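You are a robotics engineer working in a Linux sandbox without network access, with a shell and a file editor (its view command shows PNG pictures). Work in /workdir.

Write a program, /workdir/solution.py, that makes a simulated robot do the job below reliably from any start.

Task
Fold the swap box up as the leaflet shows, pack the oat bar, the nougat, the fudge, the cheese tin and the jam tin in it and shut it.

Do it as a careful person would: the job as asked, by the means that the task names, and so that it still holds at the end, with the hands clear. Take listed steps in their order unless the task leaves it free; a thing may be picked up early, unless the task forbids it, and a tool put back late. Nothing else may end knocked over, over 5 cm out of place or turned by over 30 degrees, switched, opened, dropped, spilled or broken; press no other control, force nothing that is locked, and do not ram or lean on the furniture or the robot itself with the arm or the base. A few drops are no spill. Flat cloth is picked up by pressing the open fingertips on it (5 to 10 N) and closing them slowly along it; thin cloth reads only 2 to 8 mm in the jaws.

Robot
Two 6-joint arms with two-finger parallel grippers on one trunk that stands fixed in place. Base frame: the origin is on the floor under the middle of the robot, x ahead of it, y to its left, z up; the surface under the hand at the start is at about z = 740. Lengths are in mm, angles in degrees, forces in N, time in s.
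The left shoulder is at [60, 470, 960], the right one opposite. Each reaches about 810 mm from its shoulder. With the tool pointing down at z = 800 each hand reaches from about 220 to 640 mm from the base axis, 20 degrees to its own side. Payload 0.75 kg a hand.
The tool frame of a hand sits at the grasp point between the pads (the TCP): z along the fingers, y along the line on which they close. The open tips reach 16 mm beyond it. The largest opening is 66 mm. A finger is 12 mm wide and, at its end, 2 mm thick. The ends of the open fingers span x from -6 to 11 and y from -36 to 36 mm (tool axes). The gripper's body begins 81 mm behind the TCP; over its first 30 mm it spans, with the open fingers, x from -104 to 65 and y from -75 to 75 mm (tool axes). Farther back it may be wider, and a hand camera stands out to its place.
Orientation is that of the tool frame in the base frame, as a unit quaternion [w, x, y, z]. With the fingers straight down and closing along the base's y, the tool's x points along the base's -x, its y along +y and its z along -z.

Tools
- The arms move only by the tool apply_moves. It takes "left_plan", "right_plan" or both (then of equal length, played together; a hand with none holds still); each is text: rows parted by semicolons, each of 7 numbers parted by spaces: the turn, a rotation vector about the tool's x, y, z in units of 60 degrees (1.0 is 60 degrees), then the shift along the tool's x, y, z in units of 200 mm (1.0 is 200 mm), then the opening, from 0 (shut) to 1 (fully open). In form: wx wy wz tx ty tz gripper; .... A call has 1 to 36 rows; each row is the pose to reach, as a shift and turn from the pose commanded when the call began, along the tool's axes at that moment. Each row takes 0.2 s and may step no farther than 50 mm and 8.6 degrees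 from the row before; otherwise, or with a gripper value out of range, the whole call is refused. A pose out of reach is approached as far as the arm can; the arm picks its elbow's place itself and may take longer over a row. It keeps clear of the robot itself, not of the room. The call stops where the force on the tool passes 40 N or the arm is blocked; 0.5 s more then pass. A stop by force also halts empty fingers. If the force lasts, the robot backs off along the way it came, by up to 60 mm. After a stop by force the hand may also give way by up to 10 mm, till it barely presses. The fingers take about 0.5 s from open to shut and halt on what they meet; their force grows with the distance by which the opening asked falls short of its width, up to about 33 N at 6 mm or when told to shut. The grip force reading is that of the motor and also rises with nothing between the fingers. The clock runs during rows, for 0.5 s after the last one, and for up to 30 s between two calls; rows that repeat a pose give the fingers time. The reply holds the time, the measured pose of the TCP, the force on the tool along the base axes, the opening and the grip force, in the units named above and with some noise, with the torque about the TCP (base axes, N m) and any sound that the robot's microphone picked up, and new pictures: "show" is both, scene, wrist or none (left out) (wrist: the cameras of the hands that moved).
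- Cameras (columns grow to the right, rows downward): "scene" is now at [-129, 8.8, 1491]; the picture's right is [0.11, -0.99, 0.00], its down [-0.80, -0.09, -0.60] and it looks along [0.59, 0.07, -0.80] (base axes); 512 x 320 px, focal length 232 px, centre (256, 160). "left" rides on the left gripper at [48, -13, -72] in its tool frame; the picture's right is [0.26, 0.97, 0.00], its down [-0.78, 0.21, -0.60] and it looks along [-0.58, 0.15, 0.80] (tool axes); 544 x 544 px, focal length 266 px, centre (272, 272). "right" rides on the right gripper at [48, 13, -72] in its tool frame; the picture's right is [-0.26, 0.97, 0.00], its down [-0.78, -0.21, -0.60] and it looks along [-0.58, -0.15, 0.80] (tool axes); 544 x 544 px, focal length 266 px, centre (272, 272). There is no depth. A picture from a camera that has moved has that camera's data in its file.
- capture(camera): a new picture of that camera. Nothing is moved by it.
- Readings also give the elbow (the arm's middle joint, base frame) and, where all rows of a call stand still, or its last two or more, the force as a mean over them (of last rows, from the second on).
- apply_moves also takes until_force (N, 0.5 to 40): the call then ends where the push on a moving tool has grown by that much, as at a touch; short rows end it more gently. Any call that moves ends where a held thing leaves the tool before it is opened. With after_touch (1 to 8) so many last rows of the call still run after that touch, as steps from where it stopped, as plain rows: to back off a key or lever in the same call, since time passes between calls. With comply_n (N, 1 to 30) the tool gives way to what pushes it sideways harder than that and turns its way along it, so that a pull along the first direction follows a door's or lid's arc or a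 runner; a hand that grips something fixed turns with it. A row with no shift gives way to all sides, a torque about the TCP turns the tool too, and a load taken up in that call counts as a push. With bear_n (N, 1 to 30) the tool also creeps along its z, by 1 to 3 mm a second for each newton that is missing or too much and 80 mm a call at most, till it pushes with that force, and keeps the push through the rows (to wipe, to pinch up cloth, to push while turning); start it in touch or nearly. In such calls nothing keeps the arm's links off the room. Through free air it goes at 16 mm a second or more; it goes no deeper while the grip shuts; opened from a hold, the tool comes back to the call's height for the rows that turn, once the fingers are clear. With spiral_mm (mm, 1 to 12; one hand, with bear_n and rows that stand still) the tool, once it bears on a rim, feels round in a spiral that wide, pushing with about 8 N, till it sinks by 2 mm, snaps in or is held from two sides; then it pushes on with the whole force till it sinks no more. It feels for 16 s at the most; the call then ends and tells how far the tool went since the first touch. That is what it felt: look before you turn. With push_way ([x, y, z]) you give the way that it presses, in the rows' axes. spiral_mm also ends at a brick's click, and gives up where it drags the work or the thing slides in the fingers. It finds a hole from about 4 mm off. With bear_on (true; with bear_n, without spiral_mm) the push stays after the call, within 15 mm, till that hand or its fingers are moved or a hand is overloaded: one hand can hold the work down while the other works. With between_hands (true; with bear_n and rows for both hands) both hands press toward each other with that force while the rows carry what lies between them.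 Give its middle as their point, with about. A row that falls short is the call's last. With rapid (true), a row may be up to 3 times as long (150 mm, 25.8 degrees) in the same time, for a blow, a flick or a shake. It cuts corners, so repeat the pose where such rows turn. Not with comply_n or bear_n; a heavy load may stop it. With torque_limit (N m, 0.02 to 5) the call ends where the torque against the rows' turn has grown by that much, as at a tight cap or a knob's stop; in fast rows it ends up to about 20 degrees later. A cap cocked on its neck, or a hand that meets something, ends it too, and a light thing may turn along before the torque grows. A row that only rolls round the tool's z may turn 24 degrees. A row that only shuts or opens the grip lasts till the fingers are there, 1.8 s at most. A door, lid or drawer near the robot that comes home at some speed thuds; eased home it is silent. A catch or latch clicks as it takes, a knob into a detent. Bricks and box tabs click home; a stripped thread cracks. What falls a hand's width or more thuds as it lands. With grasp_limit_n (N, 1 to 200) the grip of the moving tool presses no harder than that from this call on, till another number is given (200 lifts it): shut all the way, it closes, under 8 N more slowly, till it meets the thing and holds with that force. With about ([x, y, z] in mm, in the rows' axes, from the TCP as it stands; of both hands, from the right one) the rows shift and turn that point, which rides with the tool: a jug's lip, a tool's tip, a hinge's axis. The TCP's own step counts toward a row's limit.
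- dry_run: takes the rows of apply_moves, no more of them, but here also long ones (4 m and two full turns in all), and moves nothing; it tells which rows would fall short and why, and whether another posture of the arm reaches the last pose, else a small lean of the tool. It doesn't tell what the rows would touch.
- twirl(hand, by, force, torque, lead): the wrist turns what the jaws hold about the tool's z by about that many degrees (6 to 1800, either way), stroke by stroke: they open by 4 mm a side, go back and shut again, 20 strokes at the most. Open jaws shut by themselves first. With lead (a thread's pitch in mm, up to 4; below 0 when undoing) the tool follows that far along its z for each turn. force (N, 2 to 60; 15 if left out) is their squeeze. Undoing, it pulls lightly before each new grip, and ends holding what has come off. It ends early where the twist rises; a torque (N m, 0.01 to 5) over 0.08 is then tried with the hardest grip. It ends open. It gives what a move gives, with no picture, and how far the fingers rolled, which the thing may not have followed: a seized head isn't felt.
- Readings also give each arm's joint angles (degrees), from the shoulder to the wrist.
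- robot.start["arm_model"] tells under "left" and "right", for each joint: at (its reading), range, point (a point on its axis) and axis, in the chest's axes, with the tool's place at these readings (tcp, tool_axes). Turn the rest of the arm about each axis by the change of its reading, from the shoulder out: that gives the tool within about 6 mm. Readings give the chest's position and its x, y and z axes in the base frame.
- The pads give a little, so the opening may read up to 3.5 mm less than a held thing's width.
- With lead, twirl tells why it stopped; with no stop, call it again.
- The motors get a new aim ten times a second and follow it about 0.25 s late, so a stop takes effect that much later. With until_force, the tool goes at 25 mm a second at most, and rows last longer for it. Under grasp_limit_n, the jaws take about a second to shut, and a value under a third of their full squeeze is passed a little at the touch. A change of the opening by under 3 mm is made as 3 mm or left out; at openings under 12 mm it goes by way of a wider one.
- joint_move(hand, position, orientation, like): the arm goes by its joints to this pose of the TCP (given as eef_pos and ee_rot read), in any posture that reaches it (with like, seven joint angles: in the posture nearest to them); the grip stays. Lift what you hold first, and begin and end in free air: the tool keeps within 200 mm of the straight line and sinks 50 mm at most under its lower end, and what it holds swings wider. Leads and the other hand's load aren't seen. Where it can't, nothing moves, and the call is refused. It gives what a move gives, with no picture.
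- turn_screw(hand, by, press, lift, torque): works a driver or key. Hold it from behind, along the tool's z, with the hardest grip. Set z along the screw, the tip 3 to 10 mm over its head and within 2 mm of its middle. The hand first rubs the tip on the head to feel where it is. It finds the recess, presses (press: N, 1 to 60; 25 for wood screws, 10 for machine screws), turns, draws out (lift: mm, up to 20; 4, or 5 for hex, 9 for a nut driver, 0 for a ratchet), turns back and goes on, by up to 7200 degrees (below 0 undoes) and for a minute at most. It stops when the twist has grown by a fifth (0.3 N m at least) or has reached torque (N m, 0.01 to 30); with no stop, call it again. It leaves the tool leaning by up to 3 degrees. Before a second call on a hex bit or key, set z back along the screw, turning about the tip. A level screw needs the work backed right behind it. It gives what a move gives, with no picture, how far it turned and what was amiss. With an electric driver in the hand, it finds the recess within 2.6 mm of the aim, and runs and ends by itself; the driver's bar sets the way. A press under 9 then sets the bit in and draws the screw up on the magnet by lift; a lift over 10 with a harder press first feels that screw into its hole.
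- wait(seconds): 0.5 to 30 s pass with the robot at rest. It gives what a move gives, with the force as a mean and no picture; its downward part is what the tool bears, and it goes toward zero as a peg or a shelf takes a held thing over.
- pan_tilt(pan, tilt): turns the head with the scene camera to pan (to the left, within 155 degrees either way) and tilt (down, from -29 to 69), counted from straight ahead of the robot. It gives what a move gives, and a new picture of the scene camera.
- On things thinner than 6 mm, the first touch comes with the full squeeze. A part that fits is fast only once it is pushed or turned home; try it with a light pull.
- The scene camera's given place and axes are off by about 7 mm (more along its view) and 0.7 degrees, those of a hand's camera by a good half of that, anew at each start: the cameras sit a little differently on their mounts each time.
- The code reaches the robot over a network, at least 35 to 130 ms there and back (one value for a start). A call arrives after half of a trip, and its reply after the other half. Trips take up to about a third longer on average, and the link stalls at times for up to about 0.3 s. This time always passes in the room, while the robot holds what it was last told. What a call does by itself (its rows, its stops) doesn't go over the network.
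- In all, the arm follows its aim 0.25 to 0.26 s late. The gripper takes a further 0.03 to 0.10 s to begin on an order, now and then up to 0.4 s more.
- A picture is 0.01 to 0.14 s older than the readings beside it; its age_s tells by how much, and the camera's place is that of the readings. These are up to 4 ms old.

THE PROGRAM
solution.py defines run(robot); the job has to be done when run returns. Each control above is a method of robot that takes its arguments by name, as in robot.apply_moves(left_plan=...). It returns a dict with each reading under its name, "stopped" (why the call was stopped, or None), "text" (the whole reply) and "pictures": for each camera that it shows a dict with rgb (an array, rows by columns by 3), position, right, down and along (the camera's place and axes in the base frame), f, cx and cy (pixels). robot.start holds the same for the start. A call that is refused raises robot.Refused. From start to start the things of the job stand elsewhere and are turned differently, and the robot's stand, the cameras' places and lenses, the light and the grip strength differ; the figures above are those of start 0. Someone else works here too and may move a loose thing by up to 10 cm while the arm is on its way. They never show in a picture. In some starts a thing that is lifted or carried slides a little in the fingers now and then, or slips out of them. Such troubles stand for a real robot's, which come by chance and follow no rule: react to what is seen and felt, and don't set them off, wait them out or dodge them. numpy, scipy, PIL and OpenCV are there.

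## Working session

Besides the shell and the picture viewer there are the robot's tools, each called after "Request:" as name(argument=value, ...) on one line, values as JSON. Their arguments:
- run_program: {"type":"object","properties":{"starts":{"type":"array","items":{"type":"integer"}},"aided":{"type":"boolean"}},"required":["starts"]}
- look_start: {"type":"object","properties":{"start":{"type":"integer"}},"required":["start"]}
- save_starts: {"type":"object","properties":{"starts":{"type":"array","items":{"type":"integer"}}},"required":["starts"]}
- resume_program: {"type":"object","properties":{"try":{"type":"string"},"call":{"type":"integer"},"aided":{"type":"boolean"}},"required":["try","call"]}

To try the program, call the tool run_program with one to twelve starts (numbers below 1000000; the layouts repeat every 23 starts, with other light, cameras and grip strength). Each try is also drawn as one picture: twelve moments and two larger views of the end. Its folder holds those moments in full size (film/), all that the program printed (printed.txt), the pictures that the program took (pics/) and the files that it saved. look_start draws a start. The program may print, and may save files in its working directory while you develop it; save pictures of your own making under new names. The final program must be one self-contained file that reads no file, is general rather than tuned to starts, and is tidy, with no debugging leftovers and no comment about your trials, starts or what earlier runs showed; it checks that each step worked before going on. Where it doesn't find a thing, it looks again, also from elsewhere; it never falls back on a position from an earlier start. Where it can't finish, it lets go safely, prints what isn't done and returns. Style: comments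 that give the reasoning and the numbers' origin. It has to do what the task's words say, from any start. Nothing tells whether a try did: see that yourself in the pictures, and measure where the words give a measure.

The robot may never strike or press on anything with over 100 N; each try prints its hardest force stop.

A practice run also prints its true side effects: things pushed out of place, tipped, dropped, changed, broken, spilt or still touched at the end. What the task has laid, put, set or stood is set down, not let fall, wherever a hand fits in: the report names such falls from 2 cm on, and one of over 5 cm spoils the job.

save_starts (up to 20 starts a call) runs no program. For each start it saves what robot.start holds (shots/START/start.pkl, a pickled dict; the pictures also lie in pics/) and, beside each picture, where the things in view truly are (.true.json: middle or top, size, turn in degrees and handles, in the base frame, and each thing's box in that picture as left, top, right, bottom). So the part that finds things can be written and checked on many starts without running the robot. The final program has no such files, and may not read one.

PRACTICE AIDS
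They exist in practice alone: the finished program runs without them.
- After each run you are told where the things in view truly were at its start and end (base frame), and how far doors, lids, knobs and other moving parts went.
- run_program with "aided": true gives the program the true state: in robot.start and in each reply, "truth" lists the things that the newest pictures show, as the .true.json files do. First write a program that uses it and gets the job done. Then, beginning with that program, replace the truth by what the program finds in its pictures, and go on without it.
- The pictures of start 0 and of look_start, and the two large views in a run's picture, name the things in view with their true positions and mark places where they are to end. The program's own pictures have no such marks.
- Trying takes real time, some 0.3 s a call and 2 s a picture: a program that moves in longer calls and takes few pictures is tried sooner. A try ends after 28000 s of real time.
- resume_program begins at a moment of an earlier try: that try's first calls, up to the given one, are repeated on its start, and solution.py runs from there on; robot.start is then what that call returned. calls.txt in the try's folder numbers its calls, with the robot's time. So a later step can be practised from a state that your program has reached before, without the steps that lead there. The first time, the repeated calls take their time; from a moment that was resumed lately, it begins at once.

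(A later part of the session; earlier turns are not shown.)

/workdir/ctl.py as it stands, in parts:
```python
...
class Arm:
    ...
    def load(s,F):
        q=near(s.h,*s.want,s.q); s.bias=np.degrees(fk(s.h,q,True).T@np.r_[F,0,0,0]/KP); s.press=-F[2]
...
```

Request:
run_program(starts=[2,3,11], aided=true)

```text
start 2: the program ran to its end; ended at 1129 s after 765 calls; force stops 4, the hardest at 43 N; side effects: swap box is still touched; swap box front is still touched; swap box inner is still touched; picture: runs/073_start2/film.png
truly, at the start (base frame, mm): swap box middle [411.0, 85.0, 741.0], turned -2.0 degrees; oat bar middle [289.0, -210.0, 749.0], turned -102.0 degrees; swap box inside top [411.0, 87.0, 743.0], turned -2.0 degrees; nougat middle [416.0, -238.0, 749.0], turned -116.0 degrees; fudge middle [505.0, -202.0, 748.0], turned -102.0 degrees; cheese tin middle [319.0, -335.0, 749.0], turned -100.0 degrees; jam tin middle [585.0, -281.0, 749.0], turned -76.0 degrees; swap box left side middle [285.0, 90.0, 741.0], turned to 0.0 degrees (shut 90.0, open 0.0); swap box front wall middle [407.0, -31.0, 741.0], turned to -0.0 degrees (shut 90.0, open 0.0); swap box left front ear middle [281.0, -28.0, 741.0], turned to -0.0 degrees (shut 90.0, open 0.0); swap box wall top middle [406.0, -59.0, 741.0], turned to -0.0 degrees (shut 90.0, open 0.0); swap box inner wall middle [405.0, -86.0, 741.0], turned to 0.0 degrees (shut 90.0, open 0.0); swap box left back ear middle [289.0, 205.0, 741.0], turned to 0.0 degrees (shut 90.0, open 0.0); swap box back wall middle [415.0, 201.0, 741.0], turned to -0.0 degrees (shut 90.0, open 0.0); swap box right side middle [537.0, 81.0, 741.0], turned to 0.0 degrees (shut 90.0, open 0.0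); swap box right front ear middle [533.0, -37.0, 741.0], turned to -0.0 degrees (shut 90.0, open 0.0)
truly, at the end (base frame, mm): swap box middle [329.0, 102.0, 741.0], turned 0.0 degrees; oat bar middle [289.0, -210.0, 749.0], turned -102.0 degrees; swap box inside top [329.0, 103.0, 743.0], turned 0.0 degrees; nougat middle [416.0, -238.0, 749.0], turned -116.0 degrees; fudge middle [505.0, -202.0, 748.0], turned -102.0 degrees; cheese tin middle [319.0, -335.0, 749.0], turned -100.0 degrees; jam tin middle [585.0, -281.0, 749.0], turned -76.0 degrees; swap box inner wall middle [329.0, 25.0, 768.0], turned to 62.1 degrees (shut 90.0, open 0.0); swap box front wall middle [329.0, 9.0, 766.0], turned to 88.7 degrees (shut 90.0, open 0.0); swap box wall top middle [329.0, 12.0, 790.0], turned to 95.0 degrees (shut 90.0, open 0.0); swap box left front ear middle [257.0, 13.0, 765.0], turned to 89.6 degrees (shut 90.0, open 0.0); swap box right back ear middle [402.0, 189.0, 765.0], turned to 92.7 degrees (shut 90.0, open 0.0); swap box back wall middle [328.0, 218.0, 741.0], turned to 0.1 degrees (shut 90.0, open 0.0); swap box right side middle [429.0, 102.0, 766.0], turned to 91.5 degrees (shut 90.0, open 0.0); swap box left back ear middle [255.0, 188.0, 765.0], turned to 92.8 degrees (shut 90.0, open 0.0); swap box left side middle [228.0, 101.0, 766.0], turned to 91.5 degrees (shut 90.0, open 0.0)
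truly, parts that move: swap box left side turns from 90 (shut) to 0 (open) degrees: 0 at the start, 0 to 161.5 on the way, 91.5 at the end; swap box front wall turns from 90 (shut) to 0 (open) degrees: -0 at the start, -2.8 to 88.7 on the way, 88.7 at the end; swap box left front ear turns from 90 (shut) to 0 (open) degrees: -0 at the start, -78.9 to 172 on the way, 89.6 at the end; swap box wall top turns from 90 (shut) to 0 (open) degrees: -0 at the start, -0 to 122.2 on the way, 95 at the end; swap box inner wall turns from 90 (shut) to 0 (open) degrees: 0 at the start, -1.5 to 69.3 on the way, 62.1 at the end; swap box left back ear turns from 90 (shut) to 0 (open) degrees: 0 at the start, -78.9 to 172 on the way, 92.8 at the end; swap box back wall turns from 90 (shut) to 0 (open) degrees: -0 at the start, -1.6 to 0.4 on the way, 0.1 at the end; swap box right side turns from 90 (shut) to 0 (open) degrees: 0 at the start, 0 to 160.8 on the way, 91.5 at the end
FAIL 6 stopped @ 346
FAIL 8 stopped @ 502
FAIL 9 stopped @ 524
FAIL 9 stopped @ 580
FAIL 9 stopped @ 618
{'Rs': 92, 'Ls': 92, 'Rbe': 93, 'Lbe': 93, 'Rfe': 95, 'Lfe': 92, 'fw': 84, 'wt': 61, 'iw': 69}

start 3: the program ran to its end; ended at 445 s after 310 calls; force stops 0; side effects: swap box is still touched; swap box left side is still touched; swap box left back ear is still touched; picture: runs/073_start3/film.png
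truly, at the start (base frame, mm): swap box middle [367.0, 98.0, 741.0], turned 4.0 degrees; oat bar middle [361.0, -179.0, 749.0], turned -107.0 degrees; swap box inside top [367.0, 100.0, 743.0], turned 4.0 degrees; nougat middle [462.0, -176.0, 749.0], turned -98.0 degrees; fudge middle [536.0, -118.0, 748.0], turned -63.0 degrees; cheese tin middle [328.0, -335.0, 749.0], turned -85.0 degrees; jam tin middle [451.0, -337.0, 749.0], turned -95.0 degrees; swap box front wall middle [375.0, -18.0, 741.0], turned to -0.0 degrees (shut 90.0, open 0.0); swap box wall top middle [377.0, -46.0, 741.0], turned to -0.0 degrees (shut 90.0, open 0.0); swap box left side middle [241.0, 89.0, 741.0], turned to 0.0 degrees (shut 90.0, open 0.0); swap box inner wall middle [379.0, -73.0, 741.0], turned to 0.0 degrees (shut 90.0, open 0.0); swap box left front ear middle [250.0, -28.0, 741.0], turned to -0.0 degrees (shut 90.0, open 0.0); swap box right side middle [493.0, 107.0, 741.0], turned to 0.0 degrees (shut 90.0, open 0.0); swap box right front ear middle [501.0, -10.0, 741.0], turned to -0.0 degrees (shut 90.0, open 0.0); swap box back wall middle [359.0, 214.0, 741.0], turned to -0.0 degrees (shut 90.0, open 0.0); swap box left back ear middle [233.0, 205.0, 741.0], turned to 0.0 degrees (shut 90.0, open 0.0)
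truly, at the end (base frame, mm): swap box middle [412.0, 111.0, 741.0], turned 3.0 degrees; oat bar middle [361.0, -179.0, 749.0], turned -107.0 degrees; swap box inside top [412.0, 113.0, 743.0], turned 3.0 degrees; nougat middle [462.0, -176.0, 749.0], turned -98.0 degrees; fudge middle [536.0, -118.0, 748.0], turned -63.0 degrees; cheese tin middle [328.0, -335.0, 749.0], turned -85.0 degrees; jam tin middle [451.0, -337.0, 749.0], turned -95.0 degrees; swap box left back ear middle [332.0, 184.0, 765.0], turned to 114.2 degrees (shut 90.0, open 0.0); swap box front wall middle [419.0, -5.0, 742.0], turned to 0.2 degrees (shut 90.0, open 0.0); swap box left side middle [312.0, 105.0, 766.0], turned to 92.2 degrees (shut 90.0, open 0.0); swap box wall top middle [420.0, -33.0, 742.0], turned to -0.0 degrees (shut 90.0, open 0.0); swap box inner wall middle [422.0, -60.0, 742.0], turned to -0.0 degrees (shut 90.0, open 0.0); swap box back wall middle [405.0, 227.0, 741.0], turned to 0.0 degrees (shut 90.0, open 0.0); swap box right side middle [513.0, 117.0, 766.0], turned to 91.3 degrees (shut 90.0, open 0.0); swap box right front ear middle [538.0, 8.0, 766.0], turned to -40.4 degrees (shut 90.0, open 0.0); swap box left front ear middle [299.0, -6.0, 767.0], turned to -41.0 degrees (shut 90.0, open 0.0)
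truly, parts that move: swap box front wall turns from 90 (shut) to 0 (open) degrees: -0 at the start, -0 to 1 on the way, 0.2 at the end; swap box wall top turns from 90 (shut) to 0 (open) degrees: -0 at the start, -0 to -0 on the way, -0 at the end; swap box left side turns from 90 (shut) to 0 (open) degrees: 0 at the start, 0 to 161.4 on the way, 92.2 at the end; swap box inner wall turns from 90 (shut) to 0 (open) degrees: 0 at the start, 0 to 0 on the way, -0 at the end; swap box left front ear turns from 90 (shut) to 0 (open) degrees: -0 at the start, -78.9 to -0 on the way, -41 at the end; swap box right side turns from 90 (shut) to 0 (open) degrees: 0 at the start, 0 to 161.2 on the way, 91.3 at the end; swap box right front ear turns from 90 (shut) to 0 (open) degrees: -0 at the start, -78.9 to -0 on the way, -40.4 at the end; swap box back wall turns from 90 (shut) to 0 (open) degrees: -0 at the start, -0.7 to 0.3 on the way, 0 at the end
FAIL 4 stopped @ 220
FAIL 4 stopped @ 233
FAIL 4 stopped @ 245
{'Rs': 91, 'Ls': 92, 'Rbe': -40, 'Lbe': 74, 'Rfe': -40, 'Lfe': -41}

start 11: the program ran to its end; ended at 1062 s after 714 calls; force stops 4, the hardest at 40 N; side effects: swap box is still touched; swap box front is still touched; swap box inner is still touched; picture: runs/073_start11/film.png
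truly, at the start (base frame, mm): swap box middle [384.0, 97.0, 741.0], turned 32.0 degrees; oat bar middle [256.0, -239.0, 749.0], turned -86.0 degrees; swap box inside top [383.0, 98.0, 743.0], turned 32.0 degrees; nougat middle [423.0, -178.0, 749.0], turned -78.0 degrees; fudge middle [504.0, -129.0, 748.0], turned -76.0 degrees; cheese tin middle [292.0, -355.0, 749.0], turned -76.0 degrees; jam tin middle [400.0, -337.0, 749.0], turned -53.0 degrees; swap box left side middle [276.0, 31.0, 741.0], turned to 0.0 degrees (shut 90.0, open 0.0); swap box front wall middle [444.0, -2.0, 741.0], turned to -0.0 degrees (shut 90.0, open 0.0); swap box left front ear middle [338.0, -69.0, 741.0], turned to -0.0 degrees (shut 90.0, open 0.0); swap box wall top middle [459.0, -26.0, 741.0], turned to -0.0 degrees (shut 90.0, open 0.0); swap box inner wall middle [473.0, -49.0, 741.0], turned to -0.0 degrees (shut 90.0, open 0.0); swap box back wall middle [323.0, 196.0, 741.0], turned to -0.0 degrees (shut 90.0, open 0.0); swap box left back ear middle [216.0, 129.0, 741.0], turned to 0.0 degrees (shut 90.0, open 0.0); swap box right side middle [491.0, 163.0, 741.0], turned to 0.0 degrees (shut 90.0, open 0.0); swap box right front ear middle [552.0, 63.0, 741.0], turned to -0.0 degrees (shut 90.0, open 0.0)
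truly, at the end (base frame, mm): swap box middle [341.0, 92.0, 741.0], turned -2.0 degrees; oat bar middle [256.0, -239.0, 749.0], turned -86.0 degrees; swap box inside top [341.0, 93.0, 743.0], turned -2.0 degrees; nougat middle [423.0, -178.0, 749.0], turned -78.0 degrees; cheese tin middle [292.0, -355.0, 749.0], turned -76.0 degrees; jam tin middle [400.0, -337.0, 749.0], turned -53.0 degrees; swap box wall top middle [337.0, 0.0, 792.0], turned to 65.4 degrees (shut 90.0, open 0.0); swap box inner wall middle [338.0, 17.0, 774.0], turned to 82.8 degrees (shut 90.0, open 0.0); swap box front wall middle [337.0, -1.0, 766.0], turned to 86.5 degrees (shut 90.0, open 0.0); swap box left front ear middle [266.0, 6.0, 765.0], turned to 89.5 degrees (shut 90.0, open 0.0); swap box right back ear middle [417.0, 176.0, 765.0], turned to 93.0 degrees (shut 90.0, open 0.0); swap box back wall middle [345.0, 208.0, 741.0], turned to 0.1 degrees (shut 90.0, open 0.0); swap box right side middle [441.0, 88.0, 766.0], turned to 91.8 degrees (shut 90.0, open 0.0); swap box left back ear middle [271.0, 181.0, 765.0], turned to 92.7 degrees (shut 90.0, open 0.0); swap box left side middle [240.0, 95.0, 766.0], turned to 91.8 degrees (shut 90.0, open 0.0); swap box lid middle [349.0, 319.0, 742.0], turned to -0.1 degrees (shut 90.0, open 0.0)
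truly, parts that move: swap box left side turns from 90 (shut) to 0 (open) degrees: 0 at the start, 0 to 161 on the way, 91.8 at the end; swap box front wall turns from 90 (shut) to 0 (open) degrees: -0 at the start, -2.2 to 86.5 on the way, 86.5 at the end; swap box left front ear turns from 90 (shut) to 0 (open) degrees: -0 at the start, -78.5 to 172.1 on the way, 89.5 at the end; swap box wall top turns from 90 (shut) to 0 (open) degrees: -0 at the start, -0.1 to 109.6 on the way, 65.4 at the end; swap box inner wall turns from 90 (shut) to 0 (open) degrees: -0 at the start, -1.7 to 104.9 on the way, 82.8 at the end; swap box back wall turns from 90 (shut) to 0 (open) degrees: -0 at the start, -1.8 to 2.5 on the way, 0.1 at the end; swap box left back ear turns from 90 (shut) to 0 (open) degrees: 0 at the start, -78.4 to 172 on the way, 92.7 at the end; swap box right side turns from 90 (shut) to 0 (open) degrees: 0 at the start, 0 to 161.3 on the way, 91.8 at the end
FAIL 2 stopped @ 48
FAIL 8 stopped @ 469
FAIL 9 stopped @ 494
FAIL 9 stopped @ 544
FAIL 9 stopped @ 568
{'Rs': 92, 'Ls': 92, 'Rbe': 93, 'Lbe': 93, 'Rfe': 89, 'Lfe': 93, 'fw': 77, 'wt': 54, 'iw': 70}
```

```bash
cd /workdir; grep -v '^cal' runs/073_start2/log.txt | sed -n '/== 3/,$p' | cut -c1-190 | grep -v 'look pre\|look shifted' | head -120
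```

```text
== 3 @ 245
#279 earmid e[-2 -1 -1] F[-7  5 -1] w2 box [407 135   0] Ls=88 Lbe=42
#280 earmax e[6 8 0] F[ 5 -2 -2] w6 box [408 135   0] Ls=83 Lbe=141
#281 Lbe  box [408 135   0] Ls=89 Lbe=74
#285 look ear d[0.8 1.7 0.2] 185/185 127/129 49/49  box [408 135   0] 
#289 in e[ 1 -1 -1] F[ 1 -1  4] w66 box [408 135   0] 
#290 caught e[-2  0 -1] F[-7  5  2] w58 box [408 135   0] Ls=92
#291 pushed e[ 0 -1  0] F[-3  4  0] w36 box [408 136   0] Lbe=128
#292 squeezed e[1 2 0] F[-6 10  8] w7 box [411 136  -1] Ls=90 Lbe=172
#293 Lbe  box [411 136  -1] Ls=86 Lbe=94
#297 look ear d[0.5 1.6 0.3] 182/183 127/130 47/47  box [412 136  -1] 
== 4 @ 297
#309 earmid e[ 0 -1 -1] F[-3  6 -1] w2 box [411 140  -2] Ls=90 Lfe=39 fw=-3 wt=4 bw=-2
#310 earmax e[ 1 -5  1] F[ 7 -5 -5] w4 box [408 138   0] Ls=82 Lfe=147 fw=1 wt=2
#311 Lfe  box [407 138   0] Ls=86 Lfe=76
#315 look ear d[1.  0.9 0.2] 208/208 152/152 20/20  box [407 138   0] 
#319 in e[-2  0 -2] F[ 1 -1  4] w66 box [407 138   0] 
#320 caught e[-4 -2 -2] F[-5  3  3] w58 box [407 138   0] Ls=92
#321 pushed e[-2 -2 -1] F[ 6 -9 -4] w37 box [408 139   0] Lfe=129 bw=0
#322 squeezed e[-1 -3 -1] F[  7 -11   0] w7 box [412 139  -1] Ls=88 Lfe=172
#323 Lfe  box [412 139  -1] Ls=86 Lfe=92
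#327 look ear d[1.3 0.8 0.2] 201/202 168/168 20/20  box [412 139  -1] 
== 5 @ 327
  ! 346 stopped in row 3 (left hand): the force on the tool passed its limit at 43 N (the readings are from after the stop); the commanded pose is now the mea
FAIL 6 stopped
#352 look recovered d[-0.1  0.7  0.1] 109/109 119/119  box [328 161   0] 
#362 earmid e[ 1  1 -1] F[ 6 -4 -9] w2 box [330 165   0] Rbe=44
#363 earmax e[-2  4  2] F[-10   7   7] w4 box [330 165   0] Rs=84 Rbe=151
#364 Rbe  box [330 165   0] Rs=90 Rbe=79
#368 look ear d[-0.7  1.6 -0. ] 64/64 70/72 24/24  box [330 165   0] 
#372 in e[ 2  0 -1] F[ 2 -1  3] w66 box [330 165   0] 
#373 caught e[3 0 0] F[10 -4 -5] w58 box [330 165   0] Rs=92
#374 pushed e[0 2 0] F[-6  5  1] w37 box [329 166   0] Rbe=126
#375 squeezed e[1 8 1] F[-10  10   6] w6 box [327 166   1] Rs=89 Rbe=172
#376 Rbe  box [327 166   1] Rs=85 Rbe=94
#380 look ear d[-0.9  1.2  0. ] 60/60 68/70 21/21  box [327 166   1] 
== 6 @ 380
#392 earmid e[-2 -4 -2] F[ 11 -12  -7] w2 box [330 170   1] Rs=91 Rfe=43 tilt=2
#393 earmax e[-2 -6  2] F[-9  6  3] w4 box [335 169  -1] Rs=86 Rfe=150 tilt=0
#394 Rfe  box [334 170   0] Rs=88 Rfe=78
#398 look ear d[1.  1.3 0.1] 75/75 124/124 13/13  box [334 170   0] 
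#402 in e[ 1 -1 -2] F[-3  3  3] w66 box [334 170   0] 
#403 caught e[ 5 -1  0] F[ 12 -11  -6] w58 box [334 171   0] Rs=92
#405 pushed e[ 1 -2  0] F[ 4 -3  0] w37 box [331 172   1] Rfe=127
#406 squeezed e[ 1 -2  0] F[ 10 -10  -2] w7 box [329 173   2] Rfe=172
#407 Rfe  box [329 173   2] Rs=87 Rfe=96
#411 look ear d[-0.8  1.6  0.1] 77/77 78/78 14/16  box [329 174   2] 
== 7 @ 411
#429 iw N11 [55.8  2.   0.3] [49.3  2.1 -3. ] [49.   6.3 -3.3] [ 22.7  35.  -22. ] r40 e[-20  21  12] F[ 1  0 -6] w28 box [330 174   1] 
#437 look lifted d[ 0.2  0.4 -0. ] 82/82 24/28 96/96  box [330 174   1] 
#455 iw N12 [54.7  2.2 -1. ] [49.3  2.  -0.7] [49.   8.4 -1. ] [ 23.5  33.6 -22.2] r39 e[-22  20  11] F[ 0  0 -5] w28 box [330 174   1] 
#463 look lifted d[ 0.3  0.4 -0. ] 81/83 21/26 97/97  box [330 174   1] 
#481 iw N13 [55.5  2.  -2.5] [51.9  2.2 -3.8] [51.5  7.9 -8.9] [43.5 31.7 -9.2] r50 e[-1  4  9] F[  2 -10  -5] w30 box [330 174   1] wt=16 iw=14
#482 iw N13 [ 20.8  45.8 -29.5] r47 e[-22  20  15] F[-1  1 -5] w28 box [330 174   1] wt=9 iw=-2
#483 iw N13 [ 14.9  52.8 -29.2] r52 e[-21  20  16] F[ 0 -1 -5] w28 box [330 174   1] 
#491 look lifted d[0.2 0.5 0.1] 87/88 21/24 86/86  box [330 174   1] 
#498 met [40.2  7.5 -1.6] e[-2  6  3] F[-3 -8  5] w30 box [330 174   1] wt=15 iw=3
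#499 up [16.  36.7 -4. ] e[-4  5  4] F[ -5 -13   2] w31 box [330 174   1] wt=50 iw=13
  ! 502 stopped in row 2 (right hand): the force on the tool passed its limit at 40 N (the readings are from after the stop); the commanded pose is now the me
FAIL 8 stopped
#512 look recovered d[-0.3  0.8 -0. ] 103/103 97/97  box [331 174   1] Rfe=94 wt=63 iw=1
== 8 @ 512
  ! 524 stopped in row 3 (left hand): the force on the tool passed its limit at 40 N (the readings are from after the stop); the commanded pose is now the mea
FAIL 9 stopped
#530 look recovered d[0.3 0.4 0.1] 116/116 123/123  box [335 104   1] wt=62
#558 under e[-2  0  0] F[-3 -4  4] w66 box [331 102   2] 
#559 up e[ 2 -2  0] F[ -6 -11   4] w66 box [331 102   2] fw=78
#563 down1 e[ 3 -5 -5] F[-1 -7  0] w51 box [331 102   2] Ls=89 fw=57 wt=101 iw=7
#567 down2 e[1 4 5] F[ 2 -1 14] w50 box [330 102   1] Rs=89 Lfe=98 fw=64 wt=98 iw=11
#572 squeezed e[ 2  5 -2] F[-7 -9  0] w48 box [330 101   1] Rs=92 Ls=92 Lfe=121 fw=77 wt=86 iw=22
  ! 580 stopped in row 5 (right hand): the force on the tool passed its limit at 40 N (the readings are from after the stop); the commanded pose is now the me
FAIL 9 stopped
#590 look recovered d[0.8 0.8 0.3] 141/144 134/135  box [335 116   0] Lfe=91 fw=41 wt=55 iw=7
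#611 under e[-2  1  4] F[-5 -6  6] w66 box [328 101   0] fw=45 wt=79 iw=11
#612 up e[-5  1  2] F[ -6 -11   5] w66 box [328 101   0] fw=86 wt=64
#613 down1 e[ 1 -3  0] F[ -7 -12  10] w36 box [328 101   0] fw=78 wt=88 iw=22
#617 down2 e[2 4 9] F[ -9 -15  23] w30 box [329 101   0] fw=84 wt=61 iw=69
  ! 618 stopped in row 4 (right hand): the held thing left the tool; the commanded pose is now the measured one
FAIL 9 stopped
```

```bash
cd /workdir; sed -n '/== 3/,$p' runs/073_start3/log.txt | cut -c1-220 | head -40; echo; sed -n '2,12p' runs/073_start11/log.txt | cut -c1-220
```

```text
== 3 @ 175
#190 look shifted d[ 2.2  0.5 -0. ] 190/190 18/19  box [419 119   3] Lbe=-41
#196 look shifted d[ 2.1  0.6 -0. ] 189/189 21/21  box [415 120   3] 
#201 look pre d[1.6 0.6 0. ] 142/142 18/18 42/43  box [416 120   3] 
#208 earmid e[-4 -1 -1] F[-7  4 -1] w2 box [415 123   4] Ls=88 Lbe=42
#209 earmax e[4 8 1] F[ 3 -2  2] w5 box [415 123   4] Ls=83 Lbe=141
#210 Lbe  box [415 123   4] Ls=89 Lbe=74
#214 look ear d[1.9 0.9 0.1] 189/189 116/116 41/41  box [415 123   4] 
#215 look pre d[1.9 1.1 0.1] 187/187 41/43  box [415 123   4] 
#218 in e[2 0 0] F[1 0 4] w66 box [415 123   4] 
#219 caught e[-2  0  0] F[-8  7  5] w58 box [415 123   4] Ls=92
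  ! 220 stopped in row 8 (left hand): the held thing left the tool; the commanded pose is now the measured one
FAIL 4 stopped
#226 look recovered d[1.7 1.  0.1] 186/186 114/114 43/43  box [417 122   4] Ls=90
#227 look pre d[1.7 1.2 0.1] 191/191 40/41  box [414 117   4] 
#230 in e[1 0 1] F[ 0 -1  3] w66 box [414 117   4] 
#231 caught e[-2  0  0] F[-6  7  3] w58 box [414 117   4] Ls=92
  ! 233 stopped in row 1 (left hand): the held thing left the tool; the commanded pose is now the measured one
FAIL 4 stopped
#239 look recovered d[ 1.8  0.7 -0. ] 188/188 114/114 40/43  box [415 117   4] 
#240 look pre d[ 1.6  0.9 -0. ] 188/188 39/39  box [411 112   3] 
#243 in e[ 2 -1  0] F[ 1 -2  4] w66 box [411 112   3] 
#244 caught e[-2  0 -1] F[-8  7  5] w58 box [411 112   3] 
  ! 245 stopped in row 8 (left hand): the held thing left the tool; the commanded pose is now the measured one
FAIL 4 stopped

== 1 @ 36
  ! 48 stopped in row 20 (left hand): the force on the tool passed its limit at 40 N (the readings are from after the stop); the commanded pose is now the me
FAIL 2 stopped
#54 look recovered d[0.9 0.7 0.4] 106/106 115/115 59/61  box [399 101  26] 
#63 look turned d[1.  0.5 0.4] 160/160 19/19 56/58  box [429 109  13] 
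#64 look turned d[0.9 0.4 0.2] 157/157 25/26 53/53  box [442 109   6] 
#65 look turned d[1.3 0.7 0.4] 160/160 24/25 52/53  box [448 109   2] 
#84 look shifted d[ 0.7 -0.   0.2] 134/134 25/25  box [377 126   2] 
#91 look shifted d[-0.1 -0.2  0.3] 115/115 25/25  box [367 124   2] 
#102 look pre d[0.3 0.1 0.3] 97/98 130/130 34/34  box [367 124   2] 
#112 Rs N12 [52.1 -0.1 -3. ] [49.4 -0.4 -1. ] [48.9  1.   0.4] [47.9  9.3  0.4] r49 e[ 1  0 -6] F[23 -6 -7] w66 box [367 125   2] Rs=11
```

```bash
cd /workdir; for s in 2 3 11; do echo "-- $s"; grep -E ' (Ls|Rs|iw) N|look lifted' runs/073_start$s/log.txt | sed 's/ box \[[^]]*\]//; s/d\[.*\/[0-9]* //' | cut -c1-150; done; python3 - <<'E'
import pickle,numpy as np
np.set_printoptions(precision=1,suppress=True,linewidth=200)
for run,ks in (('073_start2',(343,344,345,346,521,522,523,524)),('073_start11',(46,47,48,467,468,469,492,493,494))):
    H=pickle.load(open(f'runs/{run}/state.pkl','rb'))
    for k in ks:
        if k in H:
            r=H[k]['read']; h='left' if k not in(467,468,469) else 'right'; print(run[4:],k,np.array(r[h+'_eef_pos']),'F',np.array(r[h+'_force']),'cmd',H[k][h][1][0],'load',H[k][h][3])
E
```

```text
-- 2
#74 Rs N12 [54.4  0.6 -0.1] [50.8  0.7  1.1] [48.1  0.5 10.9] [47.3  9.3 12.5] r49 e[ 1 -1 -7] F[22 -3 -6] w66 Rs=10
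#75 Rs N12 [45.5 16.7 12.4] r49 e[ 2 -1 -7] F[23 -4 -7] w66 Rs=19
#76 Rs N12 [ 8.3 16.2 43.6] r18 e[-31 -30 -11] F[10 -7 -5] w66 Rs=4
#84 look lifted  
#148 Rs N13 [54.5  0.4 -0. ] [50.2  0.8  1.9] [47.9  1.  11.3] [46.4 10.9 13.3] r49 e[ 1 -2 -6] F[20 -3 -7] w66 Rs=16
#149 Rs N13 [43.7 18.5 13.4] r48 e[ 1 -2 -5] F[22 -4 -4] w66 Rs=25
#150 Rs N13 [41.4 23.4 13.3] r48 e[ 1 -2 -5] F[21 -2 -5] w66 Rs=32
#158 look lifted  Rs=13
#215 Ls N12 [54.4  0.4  2.1] [49.1  0.   1.9] [47.4  0.9  1.6] [45.2 12.5  0.9] r49 e[ 0  1 -3] F[-11  -2  -9] w66 Ls=15
#216 Ls N12 [41.7 19.9 -0.5] r49 e[ 1  2 -2] F[-13   0  -8] w66 Ls=24
#217 Ls N12 [37.1 28.1 -0.7] r49 e[2 2 2] F[-14   3  -4] w66 Ls=35
#225 look lifted  Ls=12
#429 iw N11 [55.8  2.   0.3] [49.3  2.1 -3. ] [49.   6.3 -3.3] [ 22.7  35.  -22. ] r40 e[-20  21  12] F[ 1  0 -6] w28 
#437 look lifted  
#455 iw N12 [54.7  2.2 -1. ] [49.3  2.  -0.7] [49.   8.4 -1. ] [ 23.5  33.6 -22.2] r39 e[-22  20  11] F[ 0  0 -5] w28 
#463 look lifted  
#481 iw N13 [55.5  2.  -2.5] [51.9  2.2 -3.8] [51.5  7.9 -8.9] [43.5 31.7 -9.2] r50 e[-1  4  9] F[  2 -10  -5] w30 wt=16 iw=14
#482 iw N13 [ 20.8  45.8 -29.5] r47 e[-22  20  15] F[-1  1 -5] w28 wt=9 iw=-2
#483 iw N13 [ 14.9  52.8 -29.2] r52 e[-21  20  16] F[ 0 -1 -5] w28 
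#491 look lifted  
-- 3
#75 Rs N12 [53.3 -0.7 -1. ] [48.6 -0.5  3.6] [47.8  0.3 10.4] [47.4  8.3 11. ] r49 e[ 2 -1 -7] F[21 -4 -7] w66 Rs=10
#76 Rs N12 [45.7 15.3 11.1] r49 e[ 3 -1 -7] F[20 -5 -7] w66 Rs=19
#77 Rs N12 [43.1 22.2 11.2] r50 e[ 3 -1 -5] F[20 -4 -5] w66 Rs=27
#85 look lifted  Rs=9
#145 Ls N12 [54.9 -1.1 -0. ] [48.6 -1.1 -0.1] [47.1  1.2 -1.1] [44.9 12.1 -2.2] r49 e[ 0  1 -2] F[-12   0 -10] w66 Ls=15
#146 Ls N12 [41.8 20.4 -2.4] r50 e[0 1 0] F[-14   2  -6] w66 Ls=26
#147 Ls N12 [36.7 28.9 -2.4] r50 e[2 1 3] F[-14   3  -1] w66 Ls=37
#155 look lifted  Ls=15
-- 11
#112 Rs N12 [52.1 -0.1 -3. ] [49.4 -0.4 -1. ] [48.9  1.   0.4] [47.9  9.3  0.4] r49 e[ 1  0 -6] F[23 -6 -7] w66 Rs=11
#113 Rs N12 [46.  17.2  0.1] r49 e[ 2  0 -5] F[22 -5 -6] w66 Rs=20
#114 Rs N12 [43.2 23.1 -0.1] r49 e[ 2  1 -4] F[21 -5 -6] w66 Rs=28
#122 look lifted  Rs=10
#175 Ls N12 [55.1 -0.3 -1. ] [47.8 -0.7 -2.4] [44.4  0.4 -7.5] [ 39.3   9.4 -15.7] r47 e[ 3  8 -5] F[-12   3  -9] w66 Ls=11
#176 Ls N12 [ 37.5  15.8 -15.9] r47 e[ 2  8 -5] F[-13   2 -10] w66 Ls=19
#177 Ls N12 [ 34.2  23.4 -15.5] r48 e[ 2  8 -3] F[-13   4  -6] w66 Ls=29
#185 look lifted  Ls=9
#421 iw N11 [54.6  2.   0.3] [50.2  2.2 -1. ] [45.4  8.4 -4.7] [ 20.   35.8 -20.3] r41 e[-16  19  13] F[ 0  0 -6] w28 
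#422 iw N11 [ 14.9  44.8 -20.6] r46 e[-17  20  14] F[ 1 -1 -6] w28 
#423 iw N11 [ 10.7  50.5 -21.3] r50 e[-17  18  13] F[ 0 -1 -5] w28 
#431 look lifted  
#449 iw N12 [54.3  2.3 -1.4] [48.8  2.3 -2.1] [43.8  8.3 -7.3] [36.7 26.4 -8.1] r48 e[-1  3  3] F[  1 -10  -5] w29 wt=16 iw=14
#450 iw N12 [ 13.8  43.7 -27.7] r45 e[-21  19  12] F[ 0 -1 -5] w28 wt=6 iw=-1
#451 iw N12 [  9.8  50.1 -24.9] r50 e[-18  18  13] F[-1 -2 -3] w28 
#459 look lifted  
start2 343 [323.9 235.9 763.1] F [ 2.1 -2.7  9.8] cmd [316.5 242.8 762.8] load [-3.1  2.5 -8. ]
start2 344 [321.8 237.4 763.2] F [ 6.5 -5.4  8.1] cmd [313.8 246.5 763. ] load [-3.1  2.5 -8. ]
start2 345 [321.4 238.1 763.5] F [ 4.1 -5.4 10.1] cmd [312.3 248.5 763.4] load [-3.1  2.5 -8. ]
start2 346 [321.6 237.2 763.4] F [-0.4 -0.3  2.1] cmd [321.6 237.2 763.4] load [0. 0. 0.]
start2 521 [328.1 169.8 761.8] F [-1.1  5.4 11.9] cmd [320.2 174.7 765.1] load [-0.3 -4.  -8. ]
start2 522 [328.1 169.8 761.9] F [ 4.2 -4.   5.4] cmd [319.3 177.4 765.1] load [-0.3 -4.  -8. ]
start2 523 [328.4 169.7 762.3] F [ 2.3 -2.3  9.7] cmd [318.5 180.  765.3] load [-0.3 -4.  -8. ]
start2 524 [331.3 166.2 762.3] F [ 2.  -3.5 -0.7] cmd [331.3 166.2 762.3] load [0. 0. 0.]
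start11 46 [290.1 242.6 762.2] F [-2.9  2.8  9.5] cmd [289.4 243.8 760.8] load [ 0.  0. -8.]
start11 47 [290.1 242.6 762.2] F [-1.4  1.8  9.4] cmd [289.4 243.8 760.8] load [ 0.  0. -8.]
start11 48 [355.7 277.9 762.6] F [ 3.1 -0.9 -1.2] cmd [355.7 277.9 762.6] load [0. 0. 0.]
start11 467 [298.7  26.9 798.9] F [ -5.2 -13.4   2. ] cmd [293.1  38.2 806.8] load [0.5 7.  2. ]
start11 468 [302.3  38.5 796.3] F [ -9.4 -25.6  13.3] cmd [297.2  53.2 802.2] load [0.4 5.  0. ]
start11 469 [303.   51.8 795.7] F [-0.7 -2.   8.5] cmd [303.   51.8 795.7] load [0. 0. 0.]
start11 492 [360.2 344.2 761.9] F [-0.4 -1.3  4.2] cmd [359.6 344.7 760.6] load [ 0.  0. -8.]
start11 493 [347.1 343.9 762.1] F [13.2  4.9  8.8] cmd [321.7 339.  762.3] load [-4.  -0.1 -9. ]
start11 494 [329.4 341.6 762.3] F [-1.6  0.   0.7] cmd [329.4 341.6 762.3] load [0. 0. 0.]
```

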